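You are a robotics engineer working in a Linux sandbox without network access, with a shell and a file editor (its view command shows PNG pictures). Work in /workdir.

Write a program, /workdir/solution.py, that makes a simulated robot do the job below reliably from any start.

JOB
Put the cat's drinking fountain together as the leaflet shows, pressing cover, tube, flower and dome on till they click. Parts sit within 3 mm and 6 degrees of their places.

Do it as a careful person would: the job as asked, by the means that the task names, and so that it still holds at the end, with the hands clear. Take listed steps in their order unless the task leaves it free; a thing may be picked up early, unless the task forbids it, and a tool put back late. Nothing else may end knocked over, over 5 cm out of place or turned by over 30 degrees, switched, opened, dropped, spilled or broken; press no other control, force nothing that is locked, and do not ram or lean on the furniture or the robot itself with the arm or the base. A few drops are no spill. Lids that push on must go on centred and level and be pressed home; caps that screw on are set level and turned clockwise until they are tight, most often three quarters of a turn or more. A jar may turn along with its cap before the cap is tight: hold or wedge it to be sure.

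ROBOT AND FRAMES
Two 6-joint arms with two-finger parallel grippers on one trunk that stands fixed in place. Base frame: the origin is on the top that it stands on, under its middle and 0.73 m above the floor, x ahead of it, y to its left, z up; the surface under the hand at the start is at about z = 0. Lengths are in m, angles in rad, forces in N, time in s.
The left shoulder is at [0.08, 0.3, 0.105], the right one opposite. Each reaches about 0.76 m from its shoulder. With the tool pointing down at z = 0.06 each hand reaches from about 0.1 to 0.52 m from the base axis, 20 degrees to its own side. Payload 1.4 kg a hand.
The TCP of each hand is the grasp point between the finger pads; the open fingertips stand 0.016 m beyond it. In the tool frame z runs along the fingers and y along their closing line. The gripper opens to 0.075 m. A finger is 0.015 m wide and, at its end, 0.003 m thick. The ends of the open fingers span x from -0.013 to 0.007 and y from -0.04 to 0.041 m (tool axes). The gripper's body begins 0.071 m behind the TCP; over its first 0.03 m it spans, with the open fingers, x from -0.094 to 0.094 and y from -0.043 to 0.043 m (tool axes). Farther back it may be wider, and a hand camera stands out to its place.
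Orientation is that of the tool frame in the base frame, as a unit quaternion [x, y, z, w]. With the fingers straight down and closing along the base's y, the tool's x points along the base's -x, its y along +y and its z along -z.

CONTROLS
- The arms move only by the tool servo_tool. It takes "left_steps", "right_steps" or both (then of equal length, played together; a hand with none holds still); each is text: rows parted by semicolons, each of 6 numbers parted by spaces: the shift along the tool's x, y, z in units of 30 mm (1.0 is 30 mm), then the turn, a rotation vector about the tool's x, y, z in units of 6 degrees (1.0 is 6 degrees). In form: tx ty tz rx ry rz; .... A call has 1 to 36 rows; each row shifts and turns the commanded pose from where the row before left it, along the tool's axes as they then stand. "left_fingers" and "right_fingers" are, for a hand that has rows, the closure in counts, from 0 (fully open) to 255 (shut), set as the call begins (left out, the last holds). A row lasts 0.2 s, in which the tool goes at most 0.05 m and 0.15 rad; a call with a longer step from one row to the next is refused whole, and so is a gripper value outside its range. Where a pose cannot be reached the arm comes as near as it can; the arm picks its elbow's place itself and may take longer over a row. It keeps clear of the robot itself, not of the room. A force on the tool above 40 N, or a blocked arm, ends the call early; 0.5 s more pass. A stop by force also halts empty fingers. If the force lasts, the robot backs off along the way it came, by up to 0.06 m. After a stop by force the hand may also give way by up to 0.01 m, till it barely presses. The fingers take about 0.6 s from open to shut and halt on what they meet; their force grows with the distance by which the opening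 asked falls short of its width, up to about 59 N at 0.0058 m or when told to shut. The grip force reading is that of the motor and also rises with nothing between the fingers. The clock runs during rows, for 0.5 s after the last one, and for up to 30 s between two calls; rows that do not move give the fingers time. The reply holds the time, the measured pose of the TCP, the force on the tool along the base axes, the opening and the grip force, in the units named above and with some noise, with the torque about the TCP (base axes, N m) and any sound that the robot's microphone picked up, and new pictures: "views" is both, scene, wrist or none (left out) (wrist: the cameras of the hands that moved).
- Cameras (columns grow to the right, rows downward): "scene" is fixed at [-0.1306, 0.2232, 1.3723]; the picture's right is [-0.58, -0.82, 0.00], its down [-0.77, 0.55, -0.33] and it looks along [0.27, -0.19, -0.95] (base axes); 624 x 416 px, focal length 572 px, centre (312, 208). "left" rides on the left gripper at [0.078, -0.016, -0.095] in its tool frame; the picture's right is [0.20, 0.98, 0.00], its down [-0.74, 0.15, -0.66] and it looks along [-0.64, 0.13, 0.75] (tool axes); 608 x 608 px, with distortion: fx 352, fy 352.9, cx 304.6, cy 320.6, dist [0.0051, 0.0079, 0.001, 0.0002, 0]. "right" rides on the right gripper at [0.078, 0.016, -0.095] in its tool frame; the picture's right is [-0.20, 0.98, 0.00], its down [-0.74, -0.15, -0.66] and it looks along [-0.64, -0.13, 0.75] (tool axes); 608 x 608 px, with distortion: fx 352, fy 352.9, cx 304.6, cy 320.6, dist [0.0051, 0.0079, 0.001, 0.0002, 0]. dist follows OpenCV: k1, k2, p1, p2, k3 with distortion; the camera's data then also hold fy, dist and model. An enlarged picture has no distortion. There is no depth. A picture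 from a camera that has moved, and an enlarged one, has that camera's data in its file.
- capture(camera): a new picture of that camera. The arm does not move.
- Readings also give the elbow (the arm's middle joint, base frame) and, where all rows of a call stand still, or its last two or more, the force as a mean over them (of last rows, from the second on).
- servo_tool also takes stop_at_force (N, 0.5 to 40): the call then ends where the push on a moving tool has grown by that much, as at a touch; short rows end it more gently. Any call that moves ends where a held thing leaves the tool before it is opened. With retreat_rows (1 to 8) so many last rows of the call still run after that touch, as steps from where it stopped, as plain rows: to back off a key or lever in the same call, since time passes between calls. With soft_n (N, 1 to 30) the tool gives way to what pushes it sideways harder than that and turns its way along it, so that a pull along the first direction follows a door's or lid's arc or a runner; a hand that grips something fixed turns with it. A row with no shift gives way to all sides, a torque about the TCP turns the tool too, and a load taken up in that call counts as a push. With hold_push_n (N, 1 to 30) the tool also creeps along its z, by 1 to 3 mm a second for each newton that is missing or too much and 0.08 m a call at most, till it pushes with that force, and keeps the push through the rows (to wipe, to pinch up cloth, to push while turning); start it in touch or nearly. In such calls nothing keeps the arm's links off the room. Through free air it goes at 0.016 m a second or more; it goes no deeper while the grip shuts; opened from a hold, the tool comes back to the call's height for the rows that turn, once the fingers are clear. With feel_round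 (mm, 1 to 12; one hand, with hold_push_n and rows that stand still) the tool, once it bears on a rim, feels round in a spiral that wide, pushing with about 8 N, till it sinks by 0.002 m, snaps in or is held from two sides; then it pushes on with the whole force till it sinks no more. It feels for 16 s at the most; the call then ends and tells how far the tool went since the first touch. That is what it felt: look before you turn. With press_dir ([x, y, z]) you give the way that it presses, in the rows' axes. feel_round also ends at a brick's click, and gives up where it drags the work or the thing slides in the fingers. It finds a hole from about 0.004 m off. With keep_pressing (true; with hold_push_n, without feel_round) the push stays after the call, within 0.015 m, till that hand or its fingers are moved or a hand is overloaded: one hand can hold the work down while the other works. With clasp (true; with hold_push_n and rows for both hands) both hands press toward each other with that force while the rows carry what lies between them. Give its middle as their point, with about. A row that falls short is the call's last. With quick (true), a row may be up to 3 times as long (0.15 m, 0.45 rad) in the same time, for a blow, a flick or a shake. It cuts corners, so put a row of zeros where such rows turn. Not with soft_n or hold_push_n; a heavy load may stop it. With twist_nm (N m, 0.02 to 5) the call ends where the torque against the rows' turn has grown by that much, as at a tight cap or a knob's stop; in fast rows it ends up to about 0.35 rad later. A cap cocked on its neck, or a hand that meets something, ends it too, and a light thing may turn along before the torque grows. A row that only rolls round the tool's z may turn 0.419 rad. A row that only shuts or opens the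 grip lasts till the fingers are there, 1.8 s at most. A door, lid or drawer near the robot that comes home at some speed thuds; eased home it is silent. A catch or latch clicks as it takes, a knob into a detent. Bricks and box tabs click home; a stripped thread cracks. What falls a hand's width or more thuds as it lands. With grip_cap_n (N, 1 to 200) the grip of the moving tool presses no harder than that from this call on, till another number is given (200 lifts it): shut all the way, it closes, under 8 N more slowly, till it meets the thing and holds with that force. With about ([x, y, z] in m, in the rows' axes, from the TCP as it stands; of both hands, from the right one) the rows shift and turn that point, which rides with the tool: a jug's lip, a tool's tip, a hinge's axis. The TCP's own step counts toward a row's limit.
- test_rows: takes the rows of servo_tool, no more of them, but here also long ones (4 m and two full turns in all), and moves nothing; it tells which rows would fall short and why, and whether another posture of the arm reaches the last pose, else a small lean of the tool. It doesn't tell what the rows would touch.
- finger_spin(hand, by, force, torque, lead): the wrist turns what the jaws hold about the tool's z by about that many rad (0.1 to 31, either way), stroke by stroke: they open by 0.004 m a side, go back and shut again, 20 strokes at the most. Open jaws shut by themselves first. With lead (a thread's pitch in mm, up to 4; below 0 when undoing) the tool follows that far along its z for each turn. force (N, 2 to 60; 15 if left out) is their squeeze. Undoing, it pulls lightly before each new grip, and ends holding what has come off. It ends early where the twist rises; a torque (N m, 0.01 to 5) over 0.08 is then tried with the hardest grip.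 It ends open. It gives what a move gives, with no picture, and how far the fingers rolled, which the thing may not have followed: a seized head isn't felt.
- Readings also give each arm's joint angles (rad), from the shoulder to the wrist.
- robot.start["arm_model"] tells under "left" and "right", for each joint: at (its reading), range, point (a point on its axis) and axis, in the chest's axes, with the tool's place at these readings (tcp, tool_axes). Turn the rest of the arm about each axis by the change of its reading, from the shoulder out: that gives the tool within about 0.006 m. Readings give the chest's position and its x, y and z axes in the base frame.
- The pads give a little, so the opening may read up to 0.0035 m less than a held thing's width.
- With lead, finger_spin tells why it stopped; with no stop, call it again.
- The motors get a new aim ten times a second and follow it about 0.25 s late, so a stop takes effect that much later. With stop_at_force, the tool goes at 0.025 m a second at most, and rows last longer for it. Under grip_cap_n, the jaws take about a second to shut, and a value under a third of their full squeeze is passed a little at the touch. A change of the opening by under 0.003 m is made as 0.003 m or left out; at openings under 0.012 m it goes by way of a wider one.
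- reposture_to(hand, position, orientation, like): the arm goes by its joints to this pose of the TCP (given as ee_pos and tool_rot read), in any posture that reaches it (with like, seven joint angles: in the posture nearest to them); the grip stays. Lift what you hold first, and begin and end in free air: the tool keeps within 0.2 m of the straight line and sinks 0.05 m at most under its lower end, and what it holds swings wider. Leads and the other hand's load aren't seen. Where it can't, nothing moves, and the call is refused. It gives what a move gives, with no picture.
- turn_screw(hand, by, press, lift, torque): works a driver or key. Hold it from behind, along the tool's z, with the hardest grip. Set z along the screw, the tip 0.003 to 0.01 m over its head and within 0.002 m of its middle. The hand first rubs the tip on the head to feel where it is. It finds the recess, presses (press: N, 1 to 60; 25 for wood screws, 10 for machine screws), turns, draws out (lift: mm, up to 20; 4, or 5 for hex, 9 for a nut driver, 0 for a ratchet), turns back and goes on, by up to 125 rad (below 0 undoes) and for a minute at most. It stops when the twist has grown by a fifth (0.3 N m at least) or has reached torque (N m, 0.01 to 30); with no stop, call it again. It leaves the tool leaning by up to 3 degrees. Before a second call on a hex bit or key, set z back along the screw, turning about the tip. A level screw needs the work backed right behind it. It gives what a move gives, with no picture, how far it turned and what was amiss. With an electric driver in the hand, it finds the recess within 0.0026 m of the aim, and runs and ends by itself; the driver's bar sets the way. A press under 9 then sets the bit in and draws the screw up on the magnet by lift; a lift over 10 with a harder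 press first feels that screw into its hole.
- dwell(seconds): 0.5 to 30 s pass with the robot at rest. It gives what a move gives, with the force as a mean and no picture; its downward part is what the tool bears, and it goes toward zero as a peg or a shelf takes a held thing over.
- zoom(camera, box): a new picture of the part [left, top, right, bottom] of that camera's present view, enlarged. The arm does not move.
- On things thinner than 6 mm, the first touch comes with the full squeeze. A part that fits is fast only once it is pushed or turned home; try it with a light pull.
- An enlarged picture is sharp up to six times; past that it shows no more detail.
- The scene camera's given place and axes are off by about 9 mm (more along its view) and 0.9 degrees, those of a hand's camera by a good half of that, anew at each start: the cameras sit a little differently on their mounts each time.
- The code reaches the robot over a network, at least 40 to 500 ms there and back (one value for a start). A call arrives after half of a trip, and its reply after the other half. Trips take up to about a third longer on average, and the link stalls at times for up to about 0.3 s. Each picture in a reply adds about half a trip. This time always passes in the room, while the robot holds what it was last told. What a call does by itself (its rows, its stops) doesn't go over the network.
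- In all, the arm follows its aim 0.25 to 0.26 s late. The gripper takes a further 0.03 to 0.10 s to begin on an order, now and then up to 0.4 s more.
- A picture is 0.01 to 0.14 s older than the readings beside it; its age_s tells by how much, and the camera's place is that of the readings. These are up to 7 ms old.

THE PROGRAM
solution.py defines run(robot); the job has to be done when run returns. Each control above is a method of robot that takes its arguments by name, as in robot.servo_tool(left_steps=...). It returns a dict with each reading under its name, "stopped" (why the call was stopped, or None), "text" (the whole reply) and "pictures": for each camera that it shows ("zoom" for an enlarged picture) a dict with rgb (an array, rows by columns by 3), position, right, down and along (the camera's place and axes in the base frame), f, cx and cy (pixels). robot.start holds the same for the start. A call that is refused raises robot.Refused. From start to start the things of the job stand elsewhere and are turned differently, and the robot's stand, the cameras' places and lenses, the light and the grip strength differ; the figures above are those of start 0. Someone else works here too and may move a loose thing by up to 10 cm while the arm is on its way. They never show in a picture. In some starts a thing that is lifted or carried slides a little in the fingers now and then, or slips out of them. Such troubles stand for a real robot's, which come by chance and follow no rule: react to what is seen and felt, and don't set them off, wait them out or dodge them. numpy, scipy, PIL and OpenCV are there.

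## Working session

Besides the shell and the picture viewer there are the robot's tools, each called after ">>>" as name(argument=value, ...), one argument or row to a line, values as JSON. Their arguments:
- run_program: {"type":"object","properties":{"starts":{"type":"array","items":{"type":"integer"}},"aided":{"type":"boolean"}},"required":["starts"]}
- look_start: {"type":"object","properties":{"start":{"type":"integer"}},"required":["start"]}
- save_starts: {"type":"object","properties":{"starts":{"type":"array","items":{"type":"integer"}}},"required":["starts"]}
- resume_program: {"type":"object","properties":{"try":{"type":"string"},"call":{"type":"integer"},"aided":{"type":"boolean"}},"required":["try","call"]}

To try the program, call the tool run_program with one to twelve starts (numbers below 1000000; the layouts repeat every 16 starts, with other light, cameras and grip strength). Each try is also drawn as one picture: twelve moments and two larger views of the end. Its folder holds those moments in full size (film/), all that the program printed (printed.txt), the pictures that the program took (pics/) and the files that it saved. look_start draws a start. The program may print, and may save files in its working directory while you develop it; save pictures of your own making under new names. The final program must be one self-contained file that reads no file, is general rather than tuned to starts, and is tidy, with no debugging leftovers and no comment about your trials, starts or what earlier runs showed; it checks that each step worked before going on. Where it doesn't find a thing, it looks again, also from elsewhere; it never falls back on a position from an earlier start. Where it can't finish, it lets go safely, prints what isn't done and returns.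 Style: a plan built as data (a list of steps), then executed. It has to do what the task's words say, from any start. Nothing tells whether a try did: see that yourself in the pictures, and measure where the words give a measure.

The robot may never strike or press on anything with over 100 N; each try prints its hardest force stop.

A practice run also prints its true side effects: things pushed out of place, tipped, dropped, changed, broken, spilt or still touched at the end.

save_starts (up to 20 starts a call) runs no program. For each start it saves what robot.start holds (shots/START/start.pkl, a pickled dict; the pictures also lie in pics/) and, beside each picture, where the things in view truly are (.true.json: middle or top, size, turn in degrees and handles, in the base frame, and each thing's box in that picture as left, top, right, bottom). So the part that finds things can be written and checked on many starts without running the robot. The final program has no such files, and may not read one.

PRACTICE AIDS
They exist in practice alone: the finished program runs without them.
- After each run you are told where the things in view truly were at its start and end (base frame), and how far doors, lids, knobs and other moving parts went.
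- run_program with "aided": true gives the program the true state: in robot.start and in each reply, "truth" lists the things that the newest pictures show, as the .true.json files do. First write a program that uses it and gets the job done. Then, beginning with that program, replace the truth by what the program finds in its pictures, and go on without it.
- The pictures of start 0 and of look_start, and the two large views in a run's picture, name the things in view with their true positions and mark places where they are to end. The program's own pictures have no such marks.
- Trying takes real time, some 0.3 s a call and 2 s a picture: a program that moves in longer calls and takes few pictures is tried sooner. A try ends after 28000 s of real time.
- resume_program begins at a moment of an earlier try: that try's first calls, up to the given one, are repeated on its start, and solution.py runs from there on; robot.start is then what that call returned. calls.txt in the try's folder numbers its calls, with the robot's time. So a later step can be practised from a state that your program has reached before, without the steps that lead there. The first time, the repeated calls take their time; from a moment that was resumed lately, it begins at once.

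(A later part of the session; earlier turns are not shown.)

```bash
cd /workdir; cat src/70_build.py
```

```text
# ---------------------------------------------------------------- putting parts in place

@dataclass(frozen=True)
class Step:
    """One step of the leaflet. Heights are in mm."""
    part: str
    seat: str               # the thing that the part is lined up with
    height: float           # of the part above its seat, when it is home
    hovers: tuple           # the heights above home at which it is lined up
    mouth: float            # the height above home at which it first meets a close fit
    hold: Hold              # how the part is held to put it in place
    spares: tuple = ()      # how it is picked up if it does not stand upright
    click: bool = False     # whether it has to be pressed home
    drop: float = 0         # how far above home it is let go
    guide: str = ""         # what it is lined up with instead, if it hides the seat altogether
    wide: bool = False      # whether it hides both from the camera of the hand that holds it


class Builder(Handler):
    """Lines parts up over their seats, and sets or presses them down."""

    def homes(self, step):
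        """The poses in which a step's part is in its place."""
        seat = self.room[step.seat]
        place = carry(seat.pose, Z * step.height * MM)
        if step.part.endswith("filter"):
            sides = [frame(place, seat.pose[:3, :3] @ turn(spin * Z)) @ frame(FILTER_OFFSET * MM * X)
                     for spin in (0, np.pi)]
            taken = [thing.pose for thing in self.room.standing() if thing.kind == "filter" and thing.fitted]
            return [side for side in sides if all(side[:3, 0] @ other[:3, 0] < 0 for other in taken)]
        spins = (80, 90, 100, 260, 270, 280) if step.part == "dish" else range(0, 360, 10)
        return [frame(place, turn(spin * DEG * Z)) for spin in spins]

    def placing(self, arm, step, grip, space):
        """The best home pose for a part so held (None if out of reach), and the hand's room there."""
        homes = self.homes(step)
        tools = np.array([shifted(home, Z * step.drop * MM) @ inverse(grip) for home in homes])
        postures, eases = within_reach(arm, tools, Z * (step.hovers[0] - step.drop + 4) * MM)
        merits = eases - 0.3 * np.abs(postures[:, 5])
        options = [(-np.inf, None, -np.inf, 0)]
        for k in [k for k in np.argsort(-merits)[:8] if eases[k]]:
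            clear = space.for_hand(tools[k], step.hold.opening(6))
            options.append((merits[k] + min(clear / (3 * MM), 1), homes[k], clear, eases[k]))
        return max(options, key=lambda option: option[0])[1:]

    def judge(self, step):
        """A test of whether a part in some grip of some arm can be put in place."""
        part, verdicts = self.room[step.part], {}
        spaces = {arm: Space(self.room, arm, [part], alone=True) for arm in self.arms}

        def suits(arm, grip, planned=True):
            grip = right_way_up(part.shape, grip)
            key = arm, tuple((grip if part.shape.fold in (1, 2) else grip[:, 2:]).round(3).flat)
            if key not in verdicts and angle(grip[:3, 2], -Z) < 35 * DEG:
                verdicts[key] = self.placing(arm, step, grip, spaces[arm])[1:]
            clear, at_ease = verdicts.get(key, (-1, 0))
            return clear > 0.5 * MM and at_ease > 0.35 if planned else clear > -2 * MM
        return suits

    def final_grasp(self, step, pose, suits):
        """The best grasp, if there is one, in which a part at that pose can go straight to its place."""
        grasps = self.grasps(self.room[step.part], pose, step.hold)
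        return next((grasp for grasp in grasps if suits(grasp.arm, grasp.grip)), None)

    def first_grasp(self, step, suits):
        """The best grasp of a part where it lies, even if the grip has to be changed afterwards."""
        part = self.room[step.part]
        final = self.final_grasp(step, part.pose, suits)
        if final and final.merit > 1:
            return final
        options = [(final.merit + 0.7, final)] if final else []
        for hold in step.hold, *step.spares:
            handicap = 0.6 if step.spares and hold is step.hold else 0
            options += [(grasp.merit - handicap, grasp) for grasp in self.grasps(part, part.pose, hold)[:1]]
        if not options:
            raise Mishap(f"the {step.part} cannot be reached")
        return max(options, key=lambda option: option[0])[1]

    def pick_up(self, step, suits):
        """Picks a part up with the best grasp that the arms have a way to."""
        for _ in range(25):
            with suppress(NoWay):
                return self.take(self.room[step.part], self.first_grasp(step, suits))
        raise Mishap(f"there is no way to the {step.part}")

    def change_grip(self, arm, step, suits):
        """Stands the load down where it can be taken better, or passes it to the other hand."""
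        def upright_in(_, grip):
            return angle(grip[:3, 2], -Z) < 35 * DEG

        if angle(arm.grip[:3, 2], -Z) < 55 * DEG:
            for pose, posture in islice(self.free_spots(arm), 60):
                final = self.final_grasp(step, pose, suits)
                if final and final.merit > 1.3:
                    with suppress(NoWay):
                        return self.stand_down(arm, pose, posture)
        wishes = [(step.hold, suits), (step.hold, upright_in)]
        wishes += [(hold, lambda *_: True) for hold in (*step.spares, step.hold)]
        if not any(self.hand_over(arm, *wish) for wish in wishes):
            raise Mishap(f"there is no way to get a better grip on the {step.part}")

    def fetch(self, step):
        """Gets a step's part into a hand, in a grip that lets it be put in place; gives the arm."""
        part, suits = self.room[step.part], self.judge(step)
        for _ in range(6):
            arm = next((arm for arm in self.arms if arm.held is part), None)
            if arm is None:
                self.seek(part)
                self.pick_up(step, suits)
            elif arm.hold is step.hold and suits(arm, arm.grip, planned=False):
                return arm
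            else:
                self.change_grip(arm, step, suits)
        raise Mishap(f"the {step.part} cannot be taken in a grip that suits")

    def glance(self, arm, step, thing, pose):
        """Where a picture shows a thing near a pose, counted from where it shows the step's guide."""
        guide, seat = self.room[step.guide or step.seat], self.room[step.seat]
        points = np.vstack([surround(thing.shape, pose, 5 * MM), surround(guide.shape, guide.pose, 5 * MM)])
        if seat is self.room.basin:
            points = points[np.linalg.norm(points - pose[:3, 3], axis=1) < 0.045]
        view, others = arm.look(points), self.room.solids(guide, thing)
        view.blockers = [body for body in view.blockers if body[0] is not thing.shape]
        doubt = doubt_of(2.5 * MM, 0.5 * DEG, spin_doubt(guide.shape) / 8, guide.pose[:3, :3],
                         Z * guide.shape.height)
        base = locate([view], guide.shape, guide.pose, doubt, others + [(thing.shape, pose)])
        doubt = doubt_of((1 if arm.held is thing else 2.5) * MM, 1.5 * DEG, spin_doubt(thing.shape) / 4,
                         pose[:3, :3])
        fit = locate([view], thing.shape, pose, doubt, others + [(guide.shape, base.pose)])
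        mouth = carry(seat.pose, Z * (step.height + step.mouth) * MM)
        seen = carry(base.pose @ inverse(guide.pose), mouth)
        counted = frame(mouth, turn(between(base.pose, guide.pose)[5] * Z)) @ shifted(fit.pose, -seen)
        SHOT("compare", view, [(thing.shape, fit.pose), (guide.shape, base.pose)], others, round(fit.support, 2), fit.count, round(base.support, 2), base.count, mouth - seen, between(pose, counted))
        if min(fit.support, base.support) < 0.4 or min(fit.count, base.count) < 25:
            return None
        effect = np.c_[np.eye(3), np.cross(np.eye(3), mouth - guide.pose[:3, 3]).T]
        line = (pose[:3, 3] - view.eye) * 0.008
        doubt = fit.doubt + doubt_of(0.15 * MM, 0.4 * DEG, 0.4 * DEG)
        doubt[:3, :3] += effect @ base.doubt @ effect.T + np.outer(line, line)
        return Fit(counted, fit.support, fit.count, doubt)

    def glances(self, step, thing):
        """Fits of a standing thing to the step's guide: first from where the cameras are, then
        from new sides."""
        eyes, targets = [], [(thing.shape, thing.pose)]
        arms = sorted(self.arms, key=lambda arm: np.linalg.norm(arm.tool[:3, 3] - thing.middle))
        for arm, move in (arms[0], False), (arms[1], False), (arms[0], True), (arms[0], True):
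            if move:
                self.vantage(arm, targets, 50, eyes, 0.17 + thing.shape.radius)
            camera = arm.camera(arm.tool)
            if camera.share_seen(*targets[0], []) > 0.3 and np.linalg.norm(camera.eye - thing.middle) < 0.32:
                eyes.append(camera.eye)
                yield from filter(None, [self.glance(arm, step, thing, thing.pose)])

    def refer(self, step):
        """Measures how a seat stands to the step's guide, before the part comes to hide it."""
        seat = self.room[step.seat]
        fits = list(islice(self.glances(step, seat), 2))
        pose, _ = fuse(seat.pose, doubt_of([2 * MM, 2 * MM, 0.7 * MM], 0.7 * DEG), fits)
        NOTE("refer", len(fits), between(seat.pose, pose))
        seat.pose = pose

    def install(self, arm, step):
        """Takes the held part to its place, sets or presses it down and lets go."""
        home = self.placing(arm, step, arm.grip, Space(self.room, arm, alone=True))[0]
        fitting = Fitting(self, arm, step, home)
        fitting.arrive()
        try:
            fitting.enter()
            fitting.put_down()
        except Mishap:
            if not (step.click and arm.clicked):
                fitting.withdraw()
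                raise
        self.room[step.part].fitted = step.click
        self.release(arm, fitting.home)
        self.check(step)

    def check(self, step):
        """Makes sure that a part that has been let go sits in its place."""
        part, fits = self.room[step.part], []
        pose = part.pose
        for fit in self.glances(step, part):
            fits.append(fit)
            pose, _ = fuse(part.pose, doubt_of(5 * MM, 5 * DEG, 5 * DEG), fits)
            miss = between(part.pose, pose)
            NOTE("check", miss)
            if np.linalg.norm(miss[:3]) < 2.4 * MM and np.linalg.norm(miss[3:5]) < 3.5 * DEG:
                part.pose, part.fitted = nudged(part.pose, miss * np.eye(6)[5]), True
                return
        if not part.fitted:
            part.pose = pose
            raise Mishap(f"the {step.part} does not sit in its place")

    def build(self, step):
        """Does one step, trying again after a mishap; tells whether it was done."""
        part = self.room[step.part]
        for arm in self.arms:
            arm.failures = []
        for _ in range(6):
            try:
                if step.guide and not any(arm.held for arm in self.arms):
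                    self.refer(step)
                self.install(self.fetch(step), step)
            except Mishap as mishap:
                print(f"{step.part}: {mishap}")
            if part.fitted:
                break
        return part.fitted

    def finish(self):
        """Stands down whatever is still held, and takes both hands clear."""
        for arm in self.arms:
            for spot in islice(self.free_spots(arm), 8) if arm.held else ():
                with suppress(Mishap):
                    self.stand_down(arm, *spot)
                if not arm.held:
                    break
        for arm in self.arms * 2:
            with suppress(Mishap):
                self.park(arm)


class Fitting:
    """Brings a held part exactly over its home, and down into it. Heights count from home, in mm."""

    def __init__(self, builder, arm, step, home):
        self.builder, self.arm, self.step, self.home = builder, arm, step, home
        self.part, self.guide = arm.held, builder.room[step.guide or step.seat]
        self.grip = arm.grip        # takes up the arm's own error as well, as the seat shows it
        self.doubt = doubt_of(3 * MM, 0.7 * DEG, 1 * DEG)
        arm.clicked = False

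    @property
    def pose(self):
        return self.arm.tool @ self.grip

    @property
    def height(self):
        return (self.pose - self.home)[2, 3] / MM

    def tool_at(self, height):
        return shifted(self.home, Z * height * MM) @ inverse(self.grip)

    def arrive(self):
        """Takes the part above its place, and the other hand's camera to where it sees both."""
        arm, step = self.arm, self.step
        over = arm.true.solve(self.tool_at(step.hovers[0] + 3))[0][0]
        self.builder.travel(arm, over, [self.tool_at(step.drop)])
        self.builder.measure_grip(arm)
        self.grip = arm.grip
        arm.settle(self.tool_at(step.hovers[0]), 2 * MM)
        targets = [(self.part.shape, self.pose), (self.guide.shape, self.guide.pose)]
        eyes, seen = [] if step.wide else [arm.camera(arm.tool).eye], []
        for _ in range(1 + step.wide):
            self.builder.vantage(arm.other, targets, 20 if step.wide else 45, eyes, 0.22)
            eyes.append(arm.other.camera(arm.other.tool).eye)
            seen.append(self.measure())
        if not any(seen):
            raise Mishap(f"the {step.part} and its seat cannot be seen")

    def measure(self):
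        """Looks how the part stands to its seat; tells whether that could be seen."""
        arm, step = self.arm, self.step
        viewers = [arm.other] if step.wide else [arm.other, arm]
        fits = [fit for viewer in viewers if (fit := self.builder.glance(viewer, step, self.part, arm.tool @ arm.grip))]
        pose, doubt = fuse(self.pose, self.doubt, fits)
        NOTE("measure", between(self.pose, pose), "to home", between(self.home, pose))
        self.grip, self.doubt = inverse(arm.tool) @ pose, doubt + doubt_of(0.5 * MM, 0.2 * DEG, 0.2 * DEG)
        if self.part.shape.fold != 1:
            self.home = frame(self.home[:3, 3], swing(pose[:3, 2], Z) @ pose[:3, :3])
        return bool(fits)

    def hover(self, height, mouth):
        """Holds the part at a height from which the shoulder alone would swing it to the mouth."""
        arm = self.arm

        def goal():
            posture = arm.true.solve(self.tool_at(mouth), arm.posture)[0][0]
            lever = arm.levers(self.home[:3, 3]) @ SHOULDER
            return arm.true.pose(posture - SHOULDER * (height - mouth) * MM / lever)

        for _ in range(4):
            arm.settle(goal(), 0.7 * MM, self.grip)
            self.measure()
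            miss = between(self.pose, goal() @ self.grip)
            NOTE("miss", miss)
            if np.linalg.norm(miss[:2]) < 0.75 * MM and np.linalg.norm(miss[3:]) < 1.2 * DEG:
                return

    def enter(self):
        """Lowers the part into the mouth of its seat. Only the shoulder moves for that, as the
        other joints would slip sideways; if the part lands on the rim it is lined up anew."""
        arm, step = self.arm, self.step
        for _ in range(6):
            self.hover(step.hovers[-1], step.mouth)
            lever = arm.levers(self.home[:3, 3]) @ SHOULDER
            swing_down = (self.height - step.mouth + 3) * MM / lever + 0.022 * np.sign(lever)
            arm.urge(arm.command + SHOULDER * swing_down)
            NOTE("entered", between(self.home, self.pose), arm.force.tolist())
            self.measure()
            if arm.clicked or self.height < max(step.mouth - 2.2, 2):
                return
        raise Mishap(f"the {step.part} does not go onto its seat")

    def put_down(self):
        """Takes the part the rest of the way down, and presses ever harder if it has to click."""
        arm, step, point = self.arm, self.step, self.home[:3, 3]
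        if self.height > step.drop + 3:
            arm.glide(self.tool_at(step.drop))
        if step.click:
            self.builder.park(arm.other)
            arm.set_fingers(0, FIRM)
            for force in PUSHES:
                if not arm.clicked:
                    arm.bear(self.tool_at(0), point, force)
                    NOTE("push", force, arm.clicked, between(self.home, self.pose), arm.force.tolist())
            if not arm.clicked:
                raise Mishap(f"the {step.part} does not click")
        if not step.drop:
            arm.bear(self.tool_at(0), point, 4)
        NOTE("set", between(self.home, self.pose), arm.force.tolist())

    def withdraw(self):
        """Lifts the hand straight off the fountain."""
        self.arm.unload()
        self.arm.glide(shifted(self.arm.tool, Z * max(self.step.hovers[0] - self.height, 0) * MM))


def SHOT(*a):
    pass


FIRM = 50                           # N of squeeze on a part that is pressed home
PUSHES = range(8, 39, 5)            # N
FILTER_TAB = Hold(4, 13, 15, 25, (90, 270), 8)

PLAN = [
    Step("pump", "basin", 8.5, (12,), 6, Hold(42, 15, 9)),
    Step("impeller", "pump", 11.4, (23,), 14.6, Hold(17.5, 20.5, 12, 15, tuple(range(0, 360, 60))),
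         (Hold(10.3, 5.5, 180, 15),), drop=6),
    Step("cover", "pump", 26, (14,), 3, Hold(33, 8, 12), (Hold(10, 20, 0),), click=True),
    Step("foam ring", "cover", -20.4, (51, 27), 20.4, Hold(58, 10, 11, 0)),
    Step("tube", "cover", 14, (15,), 10, Hold(16, 40, 14), (Hold(16, 16, 90), Hold(16, 16, 270)), click=True),
    Step("dish", "tube", 1.5, (62,), 56.5, Hold(38, 18, 18), wide=True),
    Step("first filter", "dish", 3.5, (27,), 10.5, FILTER_TAB),
    Step("second filter", "dish", 3.5, (27,), 10.5, FILTER_TAB),
    Step("plate", "tube", 20.8, (43,), 30.2, Hold(34, 17.5, 18), guide="basin", wide=True),
    Step("flower", "tube", 50, (14,), 8, Hold(24, 18.5, 18), (Hold(24, 3.5, 180),), click=True, guide="plate"),
    Step("dome", "flower", 18, (14,), 8, Hold(32, 7, 18), click=True),
]


def run(robot):
    builder, todo = Builder(robot), list(PLAN)
    try:
        builder.survey()
        while todo and builder.build(todo[0]):
            todo.pop(0)
    except Mishap as mishap:
        print(mishap)
    builder.finish()
    print("Not done: " + ", ".join(step.part for step in todo) if todo else "The fountain is put together.")
```

```bash
cd /workdir; cat src/00_head.py src/10_shape.py src/15_parts.py src/20_view.py
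```

```text
"""Puts the cat's drinking fountain together, part by part, as its leaflet shows.

The parts are found and measured in the hand cameras' pictures by fitting edge models
to them. Each part is picked up, measured again in the fingers, lined up over its seat,
set or pressed down and then checked. Lengths are in metres unless marked as mm.
"""
from contextlib import suppress
from dataclasses import dataclass
from functools import cached_property, lru_cache
from itertools import islice

import cv2
import numpy as np
from scipy.ndimage import median_filter
from scipy.optimize import least_squares
from scipy.sparse.csgraph import dijkstra
from scipy.spatial import ConvexHull, cKDTree
from scipy.spatial.transform import Rotation

MM = 0.001
DEG = np.pi / 180
X, Y, Z = np.eye(3)


# ---------------------------------------------------------------- poses

def turn(vector):
    return cv2.Rodrigues(np.asarray(vector, float))[0]


def turn_vector(rotation):
    return Rotation.from_matrix(rotation).as_rotvec()


def frame(position=(0, 0, 0), rotation=np.eye(3)):
    pose = np.eye(4)
    pose[:3, :3], pose[:3, 3] = rotation, position
    return pose


def inverse(pose):
    return frame(-pose[:3, :3].T @ pose[:3, 3], pose[:3, :3].T)


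def carry(pose, points):
    return np.asarray(points) @ pose[:3, :3].T + pose[:3, 3]


def unit(vector):
    return vector / (np.linalg.norm(vector, axis=-1, keepdims=True) + 1e-12)


def angle(a, b):
    return np.arctan2(np.linalg.norm(np.cross(a, b)), np.dot(a, b))


def swing(a, b):
    """The shortest rotation that takes direction a to direction b."""
    return turn(unit(np.cross(a, b)) * angle(a, b))


def nudged(pose, step):
    """The pose shifted by step[:3] and turned in place by step[3:], in the outer axes."""
    return frame(pose[:3, 3] + step[:3], turn(step[3:]) @ pose[:3, :3])


def shifted(pose, shift):
    return frame(pose[:3, 3] + shift, pose[:3, :3])


def between(a, b):
    """The step that nudges pose a to pose b."""
    return np.r_[b[:3, 3] - a[:3, 3], turn_vector(b[:3, :3] @ a[:3, :3].T)]


def blend(a, b, share):
    return nudged(a, between(a, b) * share)


def polar(radius, angles):
    return np.stack([radius * np.cos(angles), radius * np.sin(angles)], -1)


# ---------------------------------------------------------------- shapes of things

def along(line, spacing):
    """Evenly spaced points of a chain of straight pieces, each followed by its tangent."""
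    pieces = np.diff(line, axis=0)
    ends = np.r_[0, np.cumsum(np.linalg.norm(pieces, axis=1))]
    count = max(2, int(ends[-1] / spacing))
    at = (np.arange(count) + 0.5) / count * ends[-1]
    piece = np.searchsorted(ends, at) - 1
    tangents = unit(pieces)[piece]
    return np.c_[line[piece] + tangents * (at - ends[piece])[:, None], tangents]


def around(radius, z, spacing):
    """Evenly spaced points of a level circle, each followed by its tangent."""
    a = np.linspace(0, 2 * np.pi, max(24, int(2 * np.pi * radius / spacing)), endpoint=False)
    return np.c_[polar(radius, a), 0 * a + z, polar(1, a + np.pi / 2), 0 * a]


class Raster:
    """A filled polygon (mm), a little shrunk, for quick inside tests."""
    CELL = 0.2

    def __init__(self, polygon):
        self.low = polygon.min(0) - 1
        size = ((polygon.max(0) + 1 - self.low) / self.CELL).astype(int) + 1
        cells = np.zeros(size[::-1], np.uint8)
        cv2.fillPoly(cells, [np.round((polygon - self.low) / self.CELL).astype(np.int32)], 1)
        self.cells = cv2.erode(cells, np.ones((5, 5), np.uint8)).astype(bool)

    def holds(self, a, b):
        column = np.clip((a - self.low[0]) / self.CELL + 0.5, 0, self.cells.shape[1] - 1)
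        row = np.clip((b - self.low[1]) / self.CELL + 0.5, 0, self.cells.shape[0] - 1)
        return self.cells[row.astype(int), column.astype(int)]


class Shape:
    """A rigid thing, given in mm, with its origin under its middle and z up.

    profile: closed outline (radius, z) of the turned body; faint: the indices of its corners
    that show no edge; slabs: upright prisms (polygon, bottom, top); marks: further lines;
    fold: how often the shape repeats in a full turn (0: it is round).
    """

    def __init__(self, profile=(), faint=(), slabs=(), marks=(), fold=0, either_end=False):
        self.fold = fold
        self.profile = np.array(profile, float).reshape(-1, 2)
        self.rings = [p for i, p in enumerate(self.profile) if p[0] > 0 and i not in faint]
        self.body = None
        if len(self.profile):
            self.body = Raster(np.where(self.profile == 0, [-1, 0], self.profile))
        self.slabs = [(Raster(np.array(p, float)), low, top) for p, low, top in slabs]
        self.lines = [np.array(mark, float) for mark in marks]
        for polygon, low, top in slabs:
            loop = np.vstack([polygon, polygon[:1]])
            self.lines += [np.c_[loop, np.full(len(loop), z)] for z in (low, top)]
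            sides = unit(np.diff(loop, axis=0))
            sharp = np.sum(sides * np.roll(sides, 1, 0), 1) < 0.5
            self.lines += [np.array([[*p, low], [*p, top]]) for p in loop[:-1][sharp]]
        corners = [around(r, z, 100)[:, :3] for r, z in self.profile] + self.lines
        self.corners = np.vstack(corners) * MM
        self.radius = np.linalg.norm(self.corners[:, :2], axis=1).max()
        self.height = self.corners[:, 2].max()
        self.flips = [np.eye(4)] + [frame(self.height * Z, turn(np.pi * X))] * either_end
        self.spacing = np.clip(self.radius / MM / 22, 0.7, 6)
        self.fixed_edges = np.vstack([along(line, self.spacing) for line in self.lines]
                                     + [around(r, z, self.spacing) for r, z in self.rings])
        self.skin = self._skin(min(3.0, 2 * self.spacing)) * MM

    def _skin(self, spacing):
        """Points all over its surface."""
        points = [self.fixed_edges[:, :3]]
        if self.body:
            outline = along(np.vstack([self.profile, self.profile[:1]]), spacing)
            points += [around(r, z, spacing)[:, :3] for r, z in outline[:, :2]]
        for raster, low, top in self.slabs:
            cells = np.argwhere(raster.cells[::15, ::15])[:, ::-1] * 15 * raster.CELL + raster.low
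            points += [np.c_[cells, np.full(len(cells), z)] for z in (low, top)]
        return np.vstack(points)

    def edges(self, eye):
        """Points and tangents of all edges and of the outlines as seen from eye."""
        eye = eye / MM
        edges = [self.fixed_edges]
        for (r0, z0), (r1, z1) in zip(self.profile, np.roll(self.profile, -1, 0)):
            if z1 - z0 < 1.4 or r0 == 0:
                continue
            cosine = (r0 + (r1 - r0) / (z1 - z0) * (eye[2] - z0)) / (np.hypot(*eye[:2]) + 1e-9)
            if abs(cosine) < 1:
                for a in np.arctan2(eye[1], eye[0]) + np.arccos(cosine) * np.array([-1, 1]):
                    side = np.array([[*polar(r0, a), z0], [*polar(r1, a), z1]])
                    edges.append(along(side, self.spacing))
        edges = np.vstack(edges)
        return edges[:, :3] * MM, edges[:, 3:]

    def holds(self, points):
        x, y, z = np.moveaxis(points / MM, -1, 0)
        inside = self.body.holds(np.hypot(x, y), z) if self.body else np.zeros(x.shape, bool)
        for raster, low, top in self.slabs:
            level = (z > low + 0.2) & (z < top - 0.2)
            inside[level] |= raster.holds(x[level], y[level])
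        return inside

    def hides(self, points, eye):
        """Which of the points lie behind this shape as seen from eye (all in its own frame)."""
        rays = eye - points
        with np.errstate(divide="ignore", invalid="ignore"):
            a = (self.corners.min(0) - points) / rays
            b = (self.corners.max(0) - points) / rays
        first = np.clip(np.nanmax(np.minimum(a, b), 1), 0, 1)
        last = np.clip(np.nanmin(np.maximum(a, b), 1), 0, 1)
        near = last > first
        shares = first[near, None] + (last - first)[near, None] * np.linspace(0, 1, 64)
        hidden = np.zeros(len(points), bool)
        hidden[near] = self.holds(points[near, None] + shares[..., None] * rays[near, None]).any(1)
        return hidden



class Block:
    """A convex body, given by its corners in mm."""

    def __init__(self, corners):
        self.hull = ConvexHull(np.array(corners) * MM)
        self.faces = np.unique(self.hull.equations.round(6), axis=0)

    def distance(self, points):
        return (points @ self.faces[:, :3].T + self.faces[:, 3]).max(-1)

    def skin(self, spacing):
        """Points all over its surface."""
        points = []
        for corners in self.hull.points[self.hull.simplices]:
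            n = int(np.ptp(corners, axis=0).max() / spacing) + 1
            shares = np.array([(i, j, n - i - j) for i in range(n + 1) for j in range(n + 1 - i)])
            points.append(shares @ corners / n)
        points = np.vstack([self.hull.points, *points])
        return points[np.unique(np.round(points / spacing), axis=0, return_index=True)[1]]

    def hides(self, points, eye):
        outside = points @ self.faces[:, :3].T + self.faces[:, 3]
        change = (eye - points) @ self.faces[:, :3].T
        shares = -outside / np.where(np.abs(change) < 1e-12, 1e-12, change)
        first = np.where(change < 0, shares, 0).max(1, initial=0)
        return first < np.where(change >= 0, shares, 1).min(1, initial=1)


def box(xs, ys, zs):
    return Block([(x, y, z) for x in xs for y in ys for z in zs])

def spun(polygon, count, first=0.0):
    """Copies of a flat polygon, turned evenly about the origin."""
    return [np.array(polygon) @ turn(Z * (first + 2 * np.pi * k / count))[:2, :2].T
            for k in range(count)]


def bar(start, end, width):
    return [(start, -width / 2), (end, -width / 2), (end, width / 2), (start, width / 2)]


def arc(radius, least_x, count):
    return polar(radius, np.linspace(-1, 1, count) * np.arccos(least_x / radius))


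PETAL = [(11, -4.9), (22, -10.45), (31, -9.4), (37, -4), (37, 4), (31, 9.4), (22, 10.45), (11, 4.9)]
FILTER_OFFSET = 37.0        # from the fountain's axis to the middle of a filter
HALF_RING = np.vstack([arc(70.5, 3.7, 25), arc(21.8, 3.7, 13)[::-1]]) - [FILTER_OFFSET, 0]

BOARD_TOP = 9 * MM

SHAPES = {
    "board": Shape(slabs=[(bar(-165, 165, 740), 0, 9)], fold=2),
    "holder": Shape([(5.3, 0), (13, 0), (13, 8), (6.3, 8), (5.3, 7)], faint=(0, 4)),
    "peg": Shape([(0, 0), (4.3, 0), (4.3, 12.5), (3.5, 14), (0, 14)], faint=(2,)),
    "basin": Shape([(0, 0), (89, 0), (90, 2), (90, 76), (85.8, 76), (85, 61.7), (78.7, 61.7),
                    (78, 13), (74.5, 9), (26.2, 8.5), (26.2, 14.5), (22.2, 14.5), (22.2, 8.5), (0, 8.5)],
                   faint=(2, 7, 8)),
    "pump": Shape([(0, 0), (21, 1.4), (21, 26), (12.5, 26), (12.5, 29), (10.2, 29), (10.2, 26),
                   (7.1, 26), (5.55, 24.5), (5.55, 11), (0, 11)], faint=(7, 9)),
    "impeller": Shape([(0, 0), (4.3, 0), (5.15, 0.6), (5.15, 14.1), (9, 14.1), (9, 15.65),
                       (3, 15.65), (3, 24.25), (0, 24.25)], faint=(3, 6),
                      slabs=[(vane, 15.65, 23.6) for vane in spun(bar(3, 8.95, 1.25), 6)], fold=6),
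    "cover": Shape([(0, 0), (16.5, 0), (16.5, 13), (15.5, 14), (5, 14), (5, 22.5), (4, 24),
                    (2.9, 24), (0, 24)], faint=(5,)),
    "foam ring": Shape([(23, 0), (29, 0), (29, 19), (21.6, 19), (21.6, 1.4)], faint=(0,)),
    "tube": Shape([(5.5, 0), (8, 0), (8, 58), (5.5, 58)], either_end=True),
    "dish": Shape([(9.4, 0), (74, 0), (74, 12), (83.5, 12), (83.5, 14), (73, 14), (72, 3.5),
                   (19, 3.5), (19, 25), (9.4, 25)],
                  slabs=[(wall, 3.5, 12) for wall in spun(bar(19, 72, 3), 2, 90 * DEG)], fold=2),
    "filter": Shape(slabs=[(HALF_RING, 0, 8.6), (bar(6.1, 9.9, 24), 8.6, 20)], fold=1),
    "plate": Shape([(9.25, 7), (82, 7), (82, 0), (84, 0), (84, 7), (90, 7), (90, 10), (17, 10),
                    (17, 24), (9.25, 24)]),
    "flower": Shape([(8.3, 0), (12, 0), (12, 26), (4.95, 26), (4.95, 8), (8.3, 8)], faint=(4, 5),
                    slabs=[(petal, 8.5, 10.5) for petal in spun(PETAL, 6)], fold=6),
    "dome": Shape([(0, 0), (16, 0), (16, 9), (15.4, 10.8), (12.8, 13.6), (7, 17), (0, 18)],
                  faint=(2, 4, 5)),
}

# ---------------------------------------------------------------- pictures and model fitting

class Camera:
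    """A pinhole camera at a pose, with the bodies that stand in its way."""

    def __init__(self, picture):
        self.f = float(picture["f"])
        self.centre = np.array([picture["cx"], picture["cy"]]) - 0.5
        self.size = np.array(np.shape(picture["rgb"])[1::-1])
        self.pose, self.blockers = np.eye(4), []

    @property
    def eye(self):
        return self.pose[:3, 3]

    def project(self, points):
        local = (points - self.eye) @ self.pose[:3, :3]
        return self.centre + self.f * local[..., :2] / np.maximum(local[..., 2:], 0.01)

    def rays(self, pixels):
        flat = (np.asarray(pixels) - self.centre) / self.f
        return np.concatenate([flat, np.ones_like(flat[..., :1])], -1) @ self.pose[:3, :3].T

    def contains(self, pixels, margin=4):
        return np.all((pixels > margin) & (pixels < self.size - 1 - margin), -1)

    def hidden(self, points, others=()):
        hidden = ~self.contains(self.project(points))
        for shape, pose in [*others, *self.blockers]:
            back = inverse(pose)
            hidden[~hidden] = shape.hides(carry(back, points[~hidden]), carry(back, self.eye))
        return hidden

    def visible_edges(self, shape, pose, others=()):
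        """The edge points and tangents of a shape, in its own frame, that are in plain view."""
        points, tangents = shape.edges(carry(inverse(pose), self.eye))
        seen = ~self.hidden(carry(pose, points), [(shape, pose), *others])
        return points[seen], tangents[seen]

    def share_seen(self, shape, pose, others):
        """How much of what a shape turns toward the camera is not hidden by anything else."""
        points = shape.edges(carry(inverse(pose), self.eye))[0]
        points = points[::len(points) // 90 + 1]
        points = carry(pose, points[~shape.hides(points, carry(inverse(pose), self.eye))])
        return np.mean(~self.hidden(points, [other for other in others if other[0] is not shape]))

    def edge_normals(self, points, tangents):
        along = self.project(points + tangents * 1e-4) - self.project(points)
        return unit(along[..., ::-1] * [-1, 1])


class View(Camera):
    """One picture, and the edges that it shows."""
    BINS = 8

    def __init__(self, picture):
        super().__init__(picture)
        self.rgb = np.asarray(picture["rgb"], np.uint8)
        if "dist" in picture:
            lens, ideal = np.eye(3), np.diag([self.f, self.f, 1.0])
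            lens[0, 0], lens[1, 1] = self.f, picture.get("fy", self.f)
            lens[:2, 2] = ideal[:2, 2] = self.centre
            maps = cv2.initUndistortRectifyMap(lens, np.asarray(picture["dist"], float), None,
                                               ideal, tuple(map(int, self.size)), cv2.CV_32FC1)
            self.rgb = cv2.remap(self.rgb, *maps, cv2.INTER_CUBIC, borderMode=cv2.BORDER_REPLICATE)
        self._find_edges(0.8 if "dist" in picture else 1.2)

    def _find_edges(self, blur):
        image = cv2.GaussianBlur(self.rgb.astype(np.float32), (0, 0), blur)
        grey = image.mean(2)
        layers = np.dstack([grey, 0.5 * (image[..., 0] - image[..., 2])])
        gx, gy = (cv2.Scharr(layers, cv2.CV_32F, *d, scale=1 / 32) for d in ((1, 0), (0, 1)))
        xx, yy, xy = (gx * gx).sum(2), (gy * gy).sum(2), (gx * gy).sum(2)
        strength = np.sqrt(xx + yy)
        heading = 0.5 * np.arctan2(2 * xy, xx - yy)
        relative = strength / np.sqrt(cv2.GaussianBlur(grey, (0, 0), 3) + 10)
        level = 100 * relative / (np.percentile(relative[grey < 250], 30) + 0.002)
        level = np.minimum(level, 30000)
        found = cv2.Canny((level * np.cos(heading)).astype(np.int16),
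                          (level * np.sin(heading)).astype(np.int16), 330, 600, L2gradient=True)
        found[:3], found[-3:], found[:, :3], found[:, -3:] = 0, 0, 0, 0
        rows, columns = np.nonzero(found)
        self.headings = heading[rows, columns]
        normals = polar(1, self.headings)
        pixels = np.c_[columns, rows].astype(np.float32)
        before, low, middle, high, after = (sample(strength, pixels + k * normals)
                                            for k in (-2.7 * blur, -1, 0, 1, 2.7 * blur))
        peak = np.clip(0.5 * (high - low) / np.maximum(2 * middle - low - high, 1e-6), -0.7, 0.7)
        crisp = np.minimum(before, after) < 0.42 * middle
        self.edge_points = (pixels + peak[:, None] * normals)[crisp]
        self.headings = self.headings[crisp]
        self.contrasts = relative[rows, columns][crisp]
        faintness = np.maximum(-np.log2(self.contrasts), 0) * blur
        self.edge_tree = cKDTree(np.c_[self.edge_points, polar(3, 2 * self.headings), faintness])

    @cached_property
    def gaps(self):
        """For each direction, every pixel's distance (in quarters) to the next edge that runs so."""
        gaps = np.empty((self.BINS, *self.size[::-1]), np.uint8)
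        for k in range(self.BINS):
            alike = np.cos(2 * (self.headings - k * np.pi / self.BINS)) > np.cos(48 * DEG)
            alike &= self.contrasts > 0.25
            empty = np.ones(self.size[::-1], np.uint8)
            columns, rows = np.round(self.edge_points[alike]).astype(int).T
            empty[rows, columns] = 0
            gaps[k] = np.minimum(4 * cv2.distanceTransform(empty, cv2.DIST_L2, 3) + 0.5, 255)
        return gaps

    @cached_property
    def free(self):
        """For each pixel: 0 where the hand hides the room, rising to 1 well inside the rest."""
        columns, rows = (np.arange(0, size, 8) + 3.5 for size in self.size)
        pixels = np.stack(np.meshgrid(columns, rows), -1).reshape(-1, 2)
        seen = ~self.hidden(self.eye + 0.3 * self.rays(pixels)).reshape(len(rows), len(columns))
        inside = cv2.distanceTransform(seen.astype(np.uint8), cv2.DIST_L2, 3)
        return cv2.resize(np.clip(inside / 4 - 0.3, 0, 1), tuple(map(int, self.size))) ** 3

    def match(self, points, tangents):
        """For edge points in the room: the offset (px) to the nearest like edge in the picture,
        the distance to it, and how the offset changes as the point moves."""
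        pixels, normals = self.project(points), self.edge_normals(points, tangents)
        headings = np.arctan2(normals[:, 1], normals[:, 0])
        _, nearest = self.edge_tree.query(np.c_[pixels, polar(3, 2 * headings), 0 * headings])
        apart = self.edge_points[nearest] - pixels
        offsets = np.sum(apart * normals, 1)
        aside = np.abs(apart[:, 0] * normals[:, 1] - apart[:, 1] * normals[:, 0])
        distance = np.hypot(offsets, np.maximum(aside - 1.5, 0))
        distance = np.hypot(distance, np.maximum(1.8 - 6 * self.contrasts[nearest], 0))
        distance[np.cos(2 * (self.headings[nearest] - headings)) < 0.6] += 50
        depth = (points - self.eye) @ self.pose[:3, 2]
        slope = np.c_[self.f * normals, -np.sum((pixels - self.centre) * normals, 1)]
        return offsets, distance, slope / depth[:, None] @ self.pose[:3, :3].T


def sample(image, pixels):
    """Interpolated values of an image at the given (column, row) places."""
    count = len(pixels)
    padded = np.resize(np.asarray(pixels, np.float32), (count // 1000 + 1, 1000, 2))
    values = cv2.remap(image, padded, None, cv2.INTER_LINEAR, borderMode=cv2.BORDER_REPLICATE)
    return values.reshape(-1, *image.shape[2:])[:count]
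```

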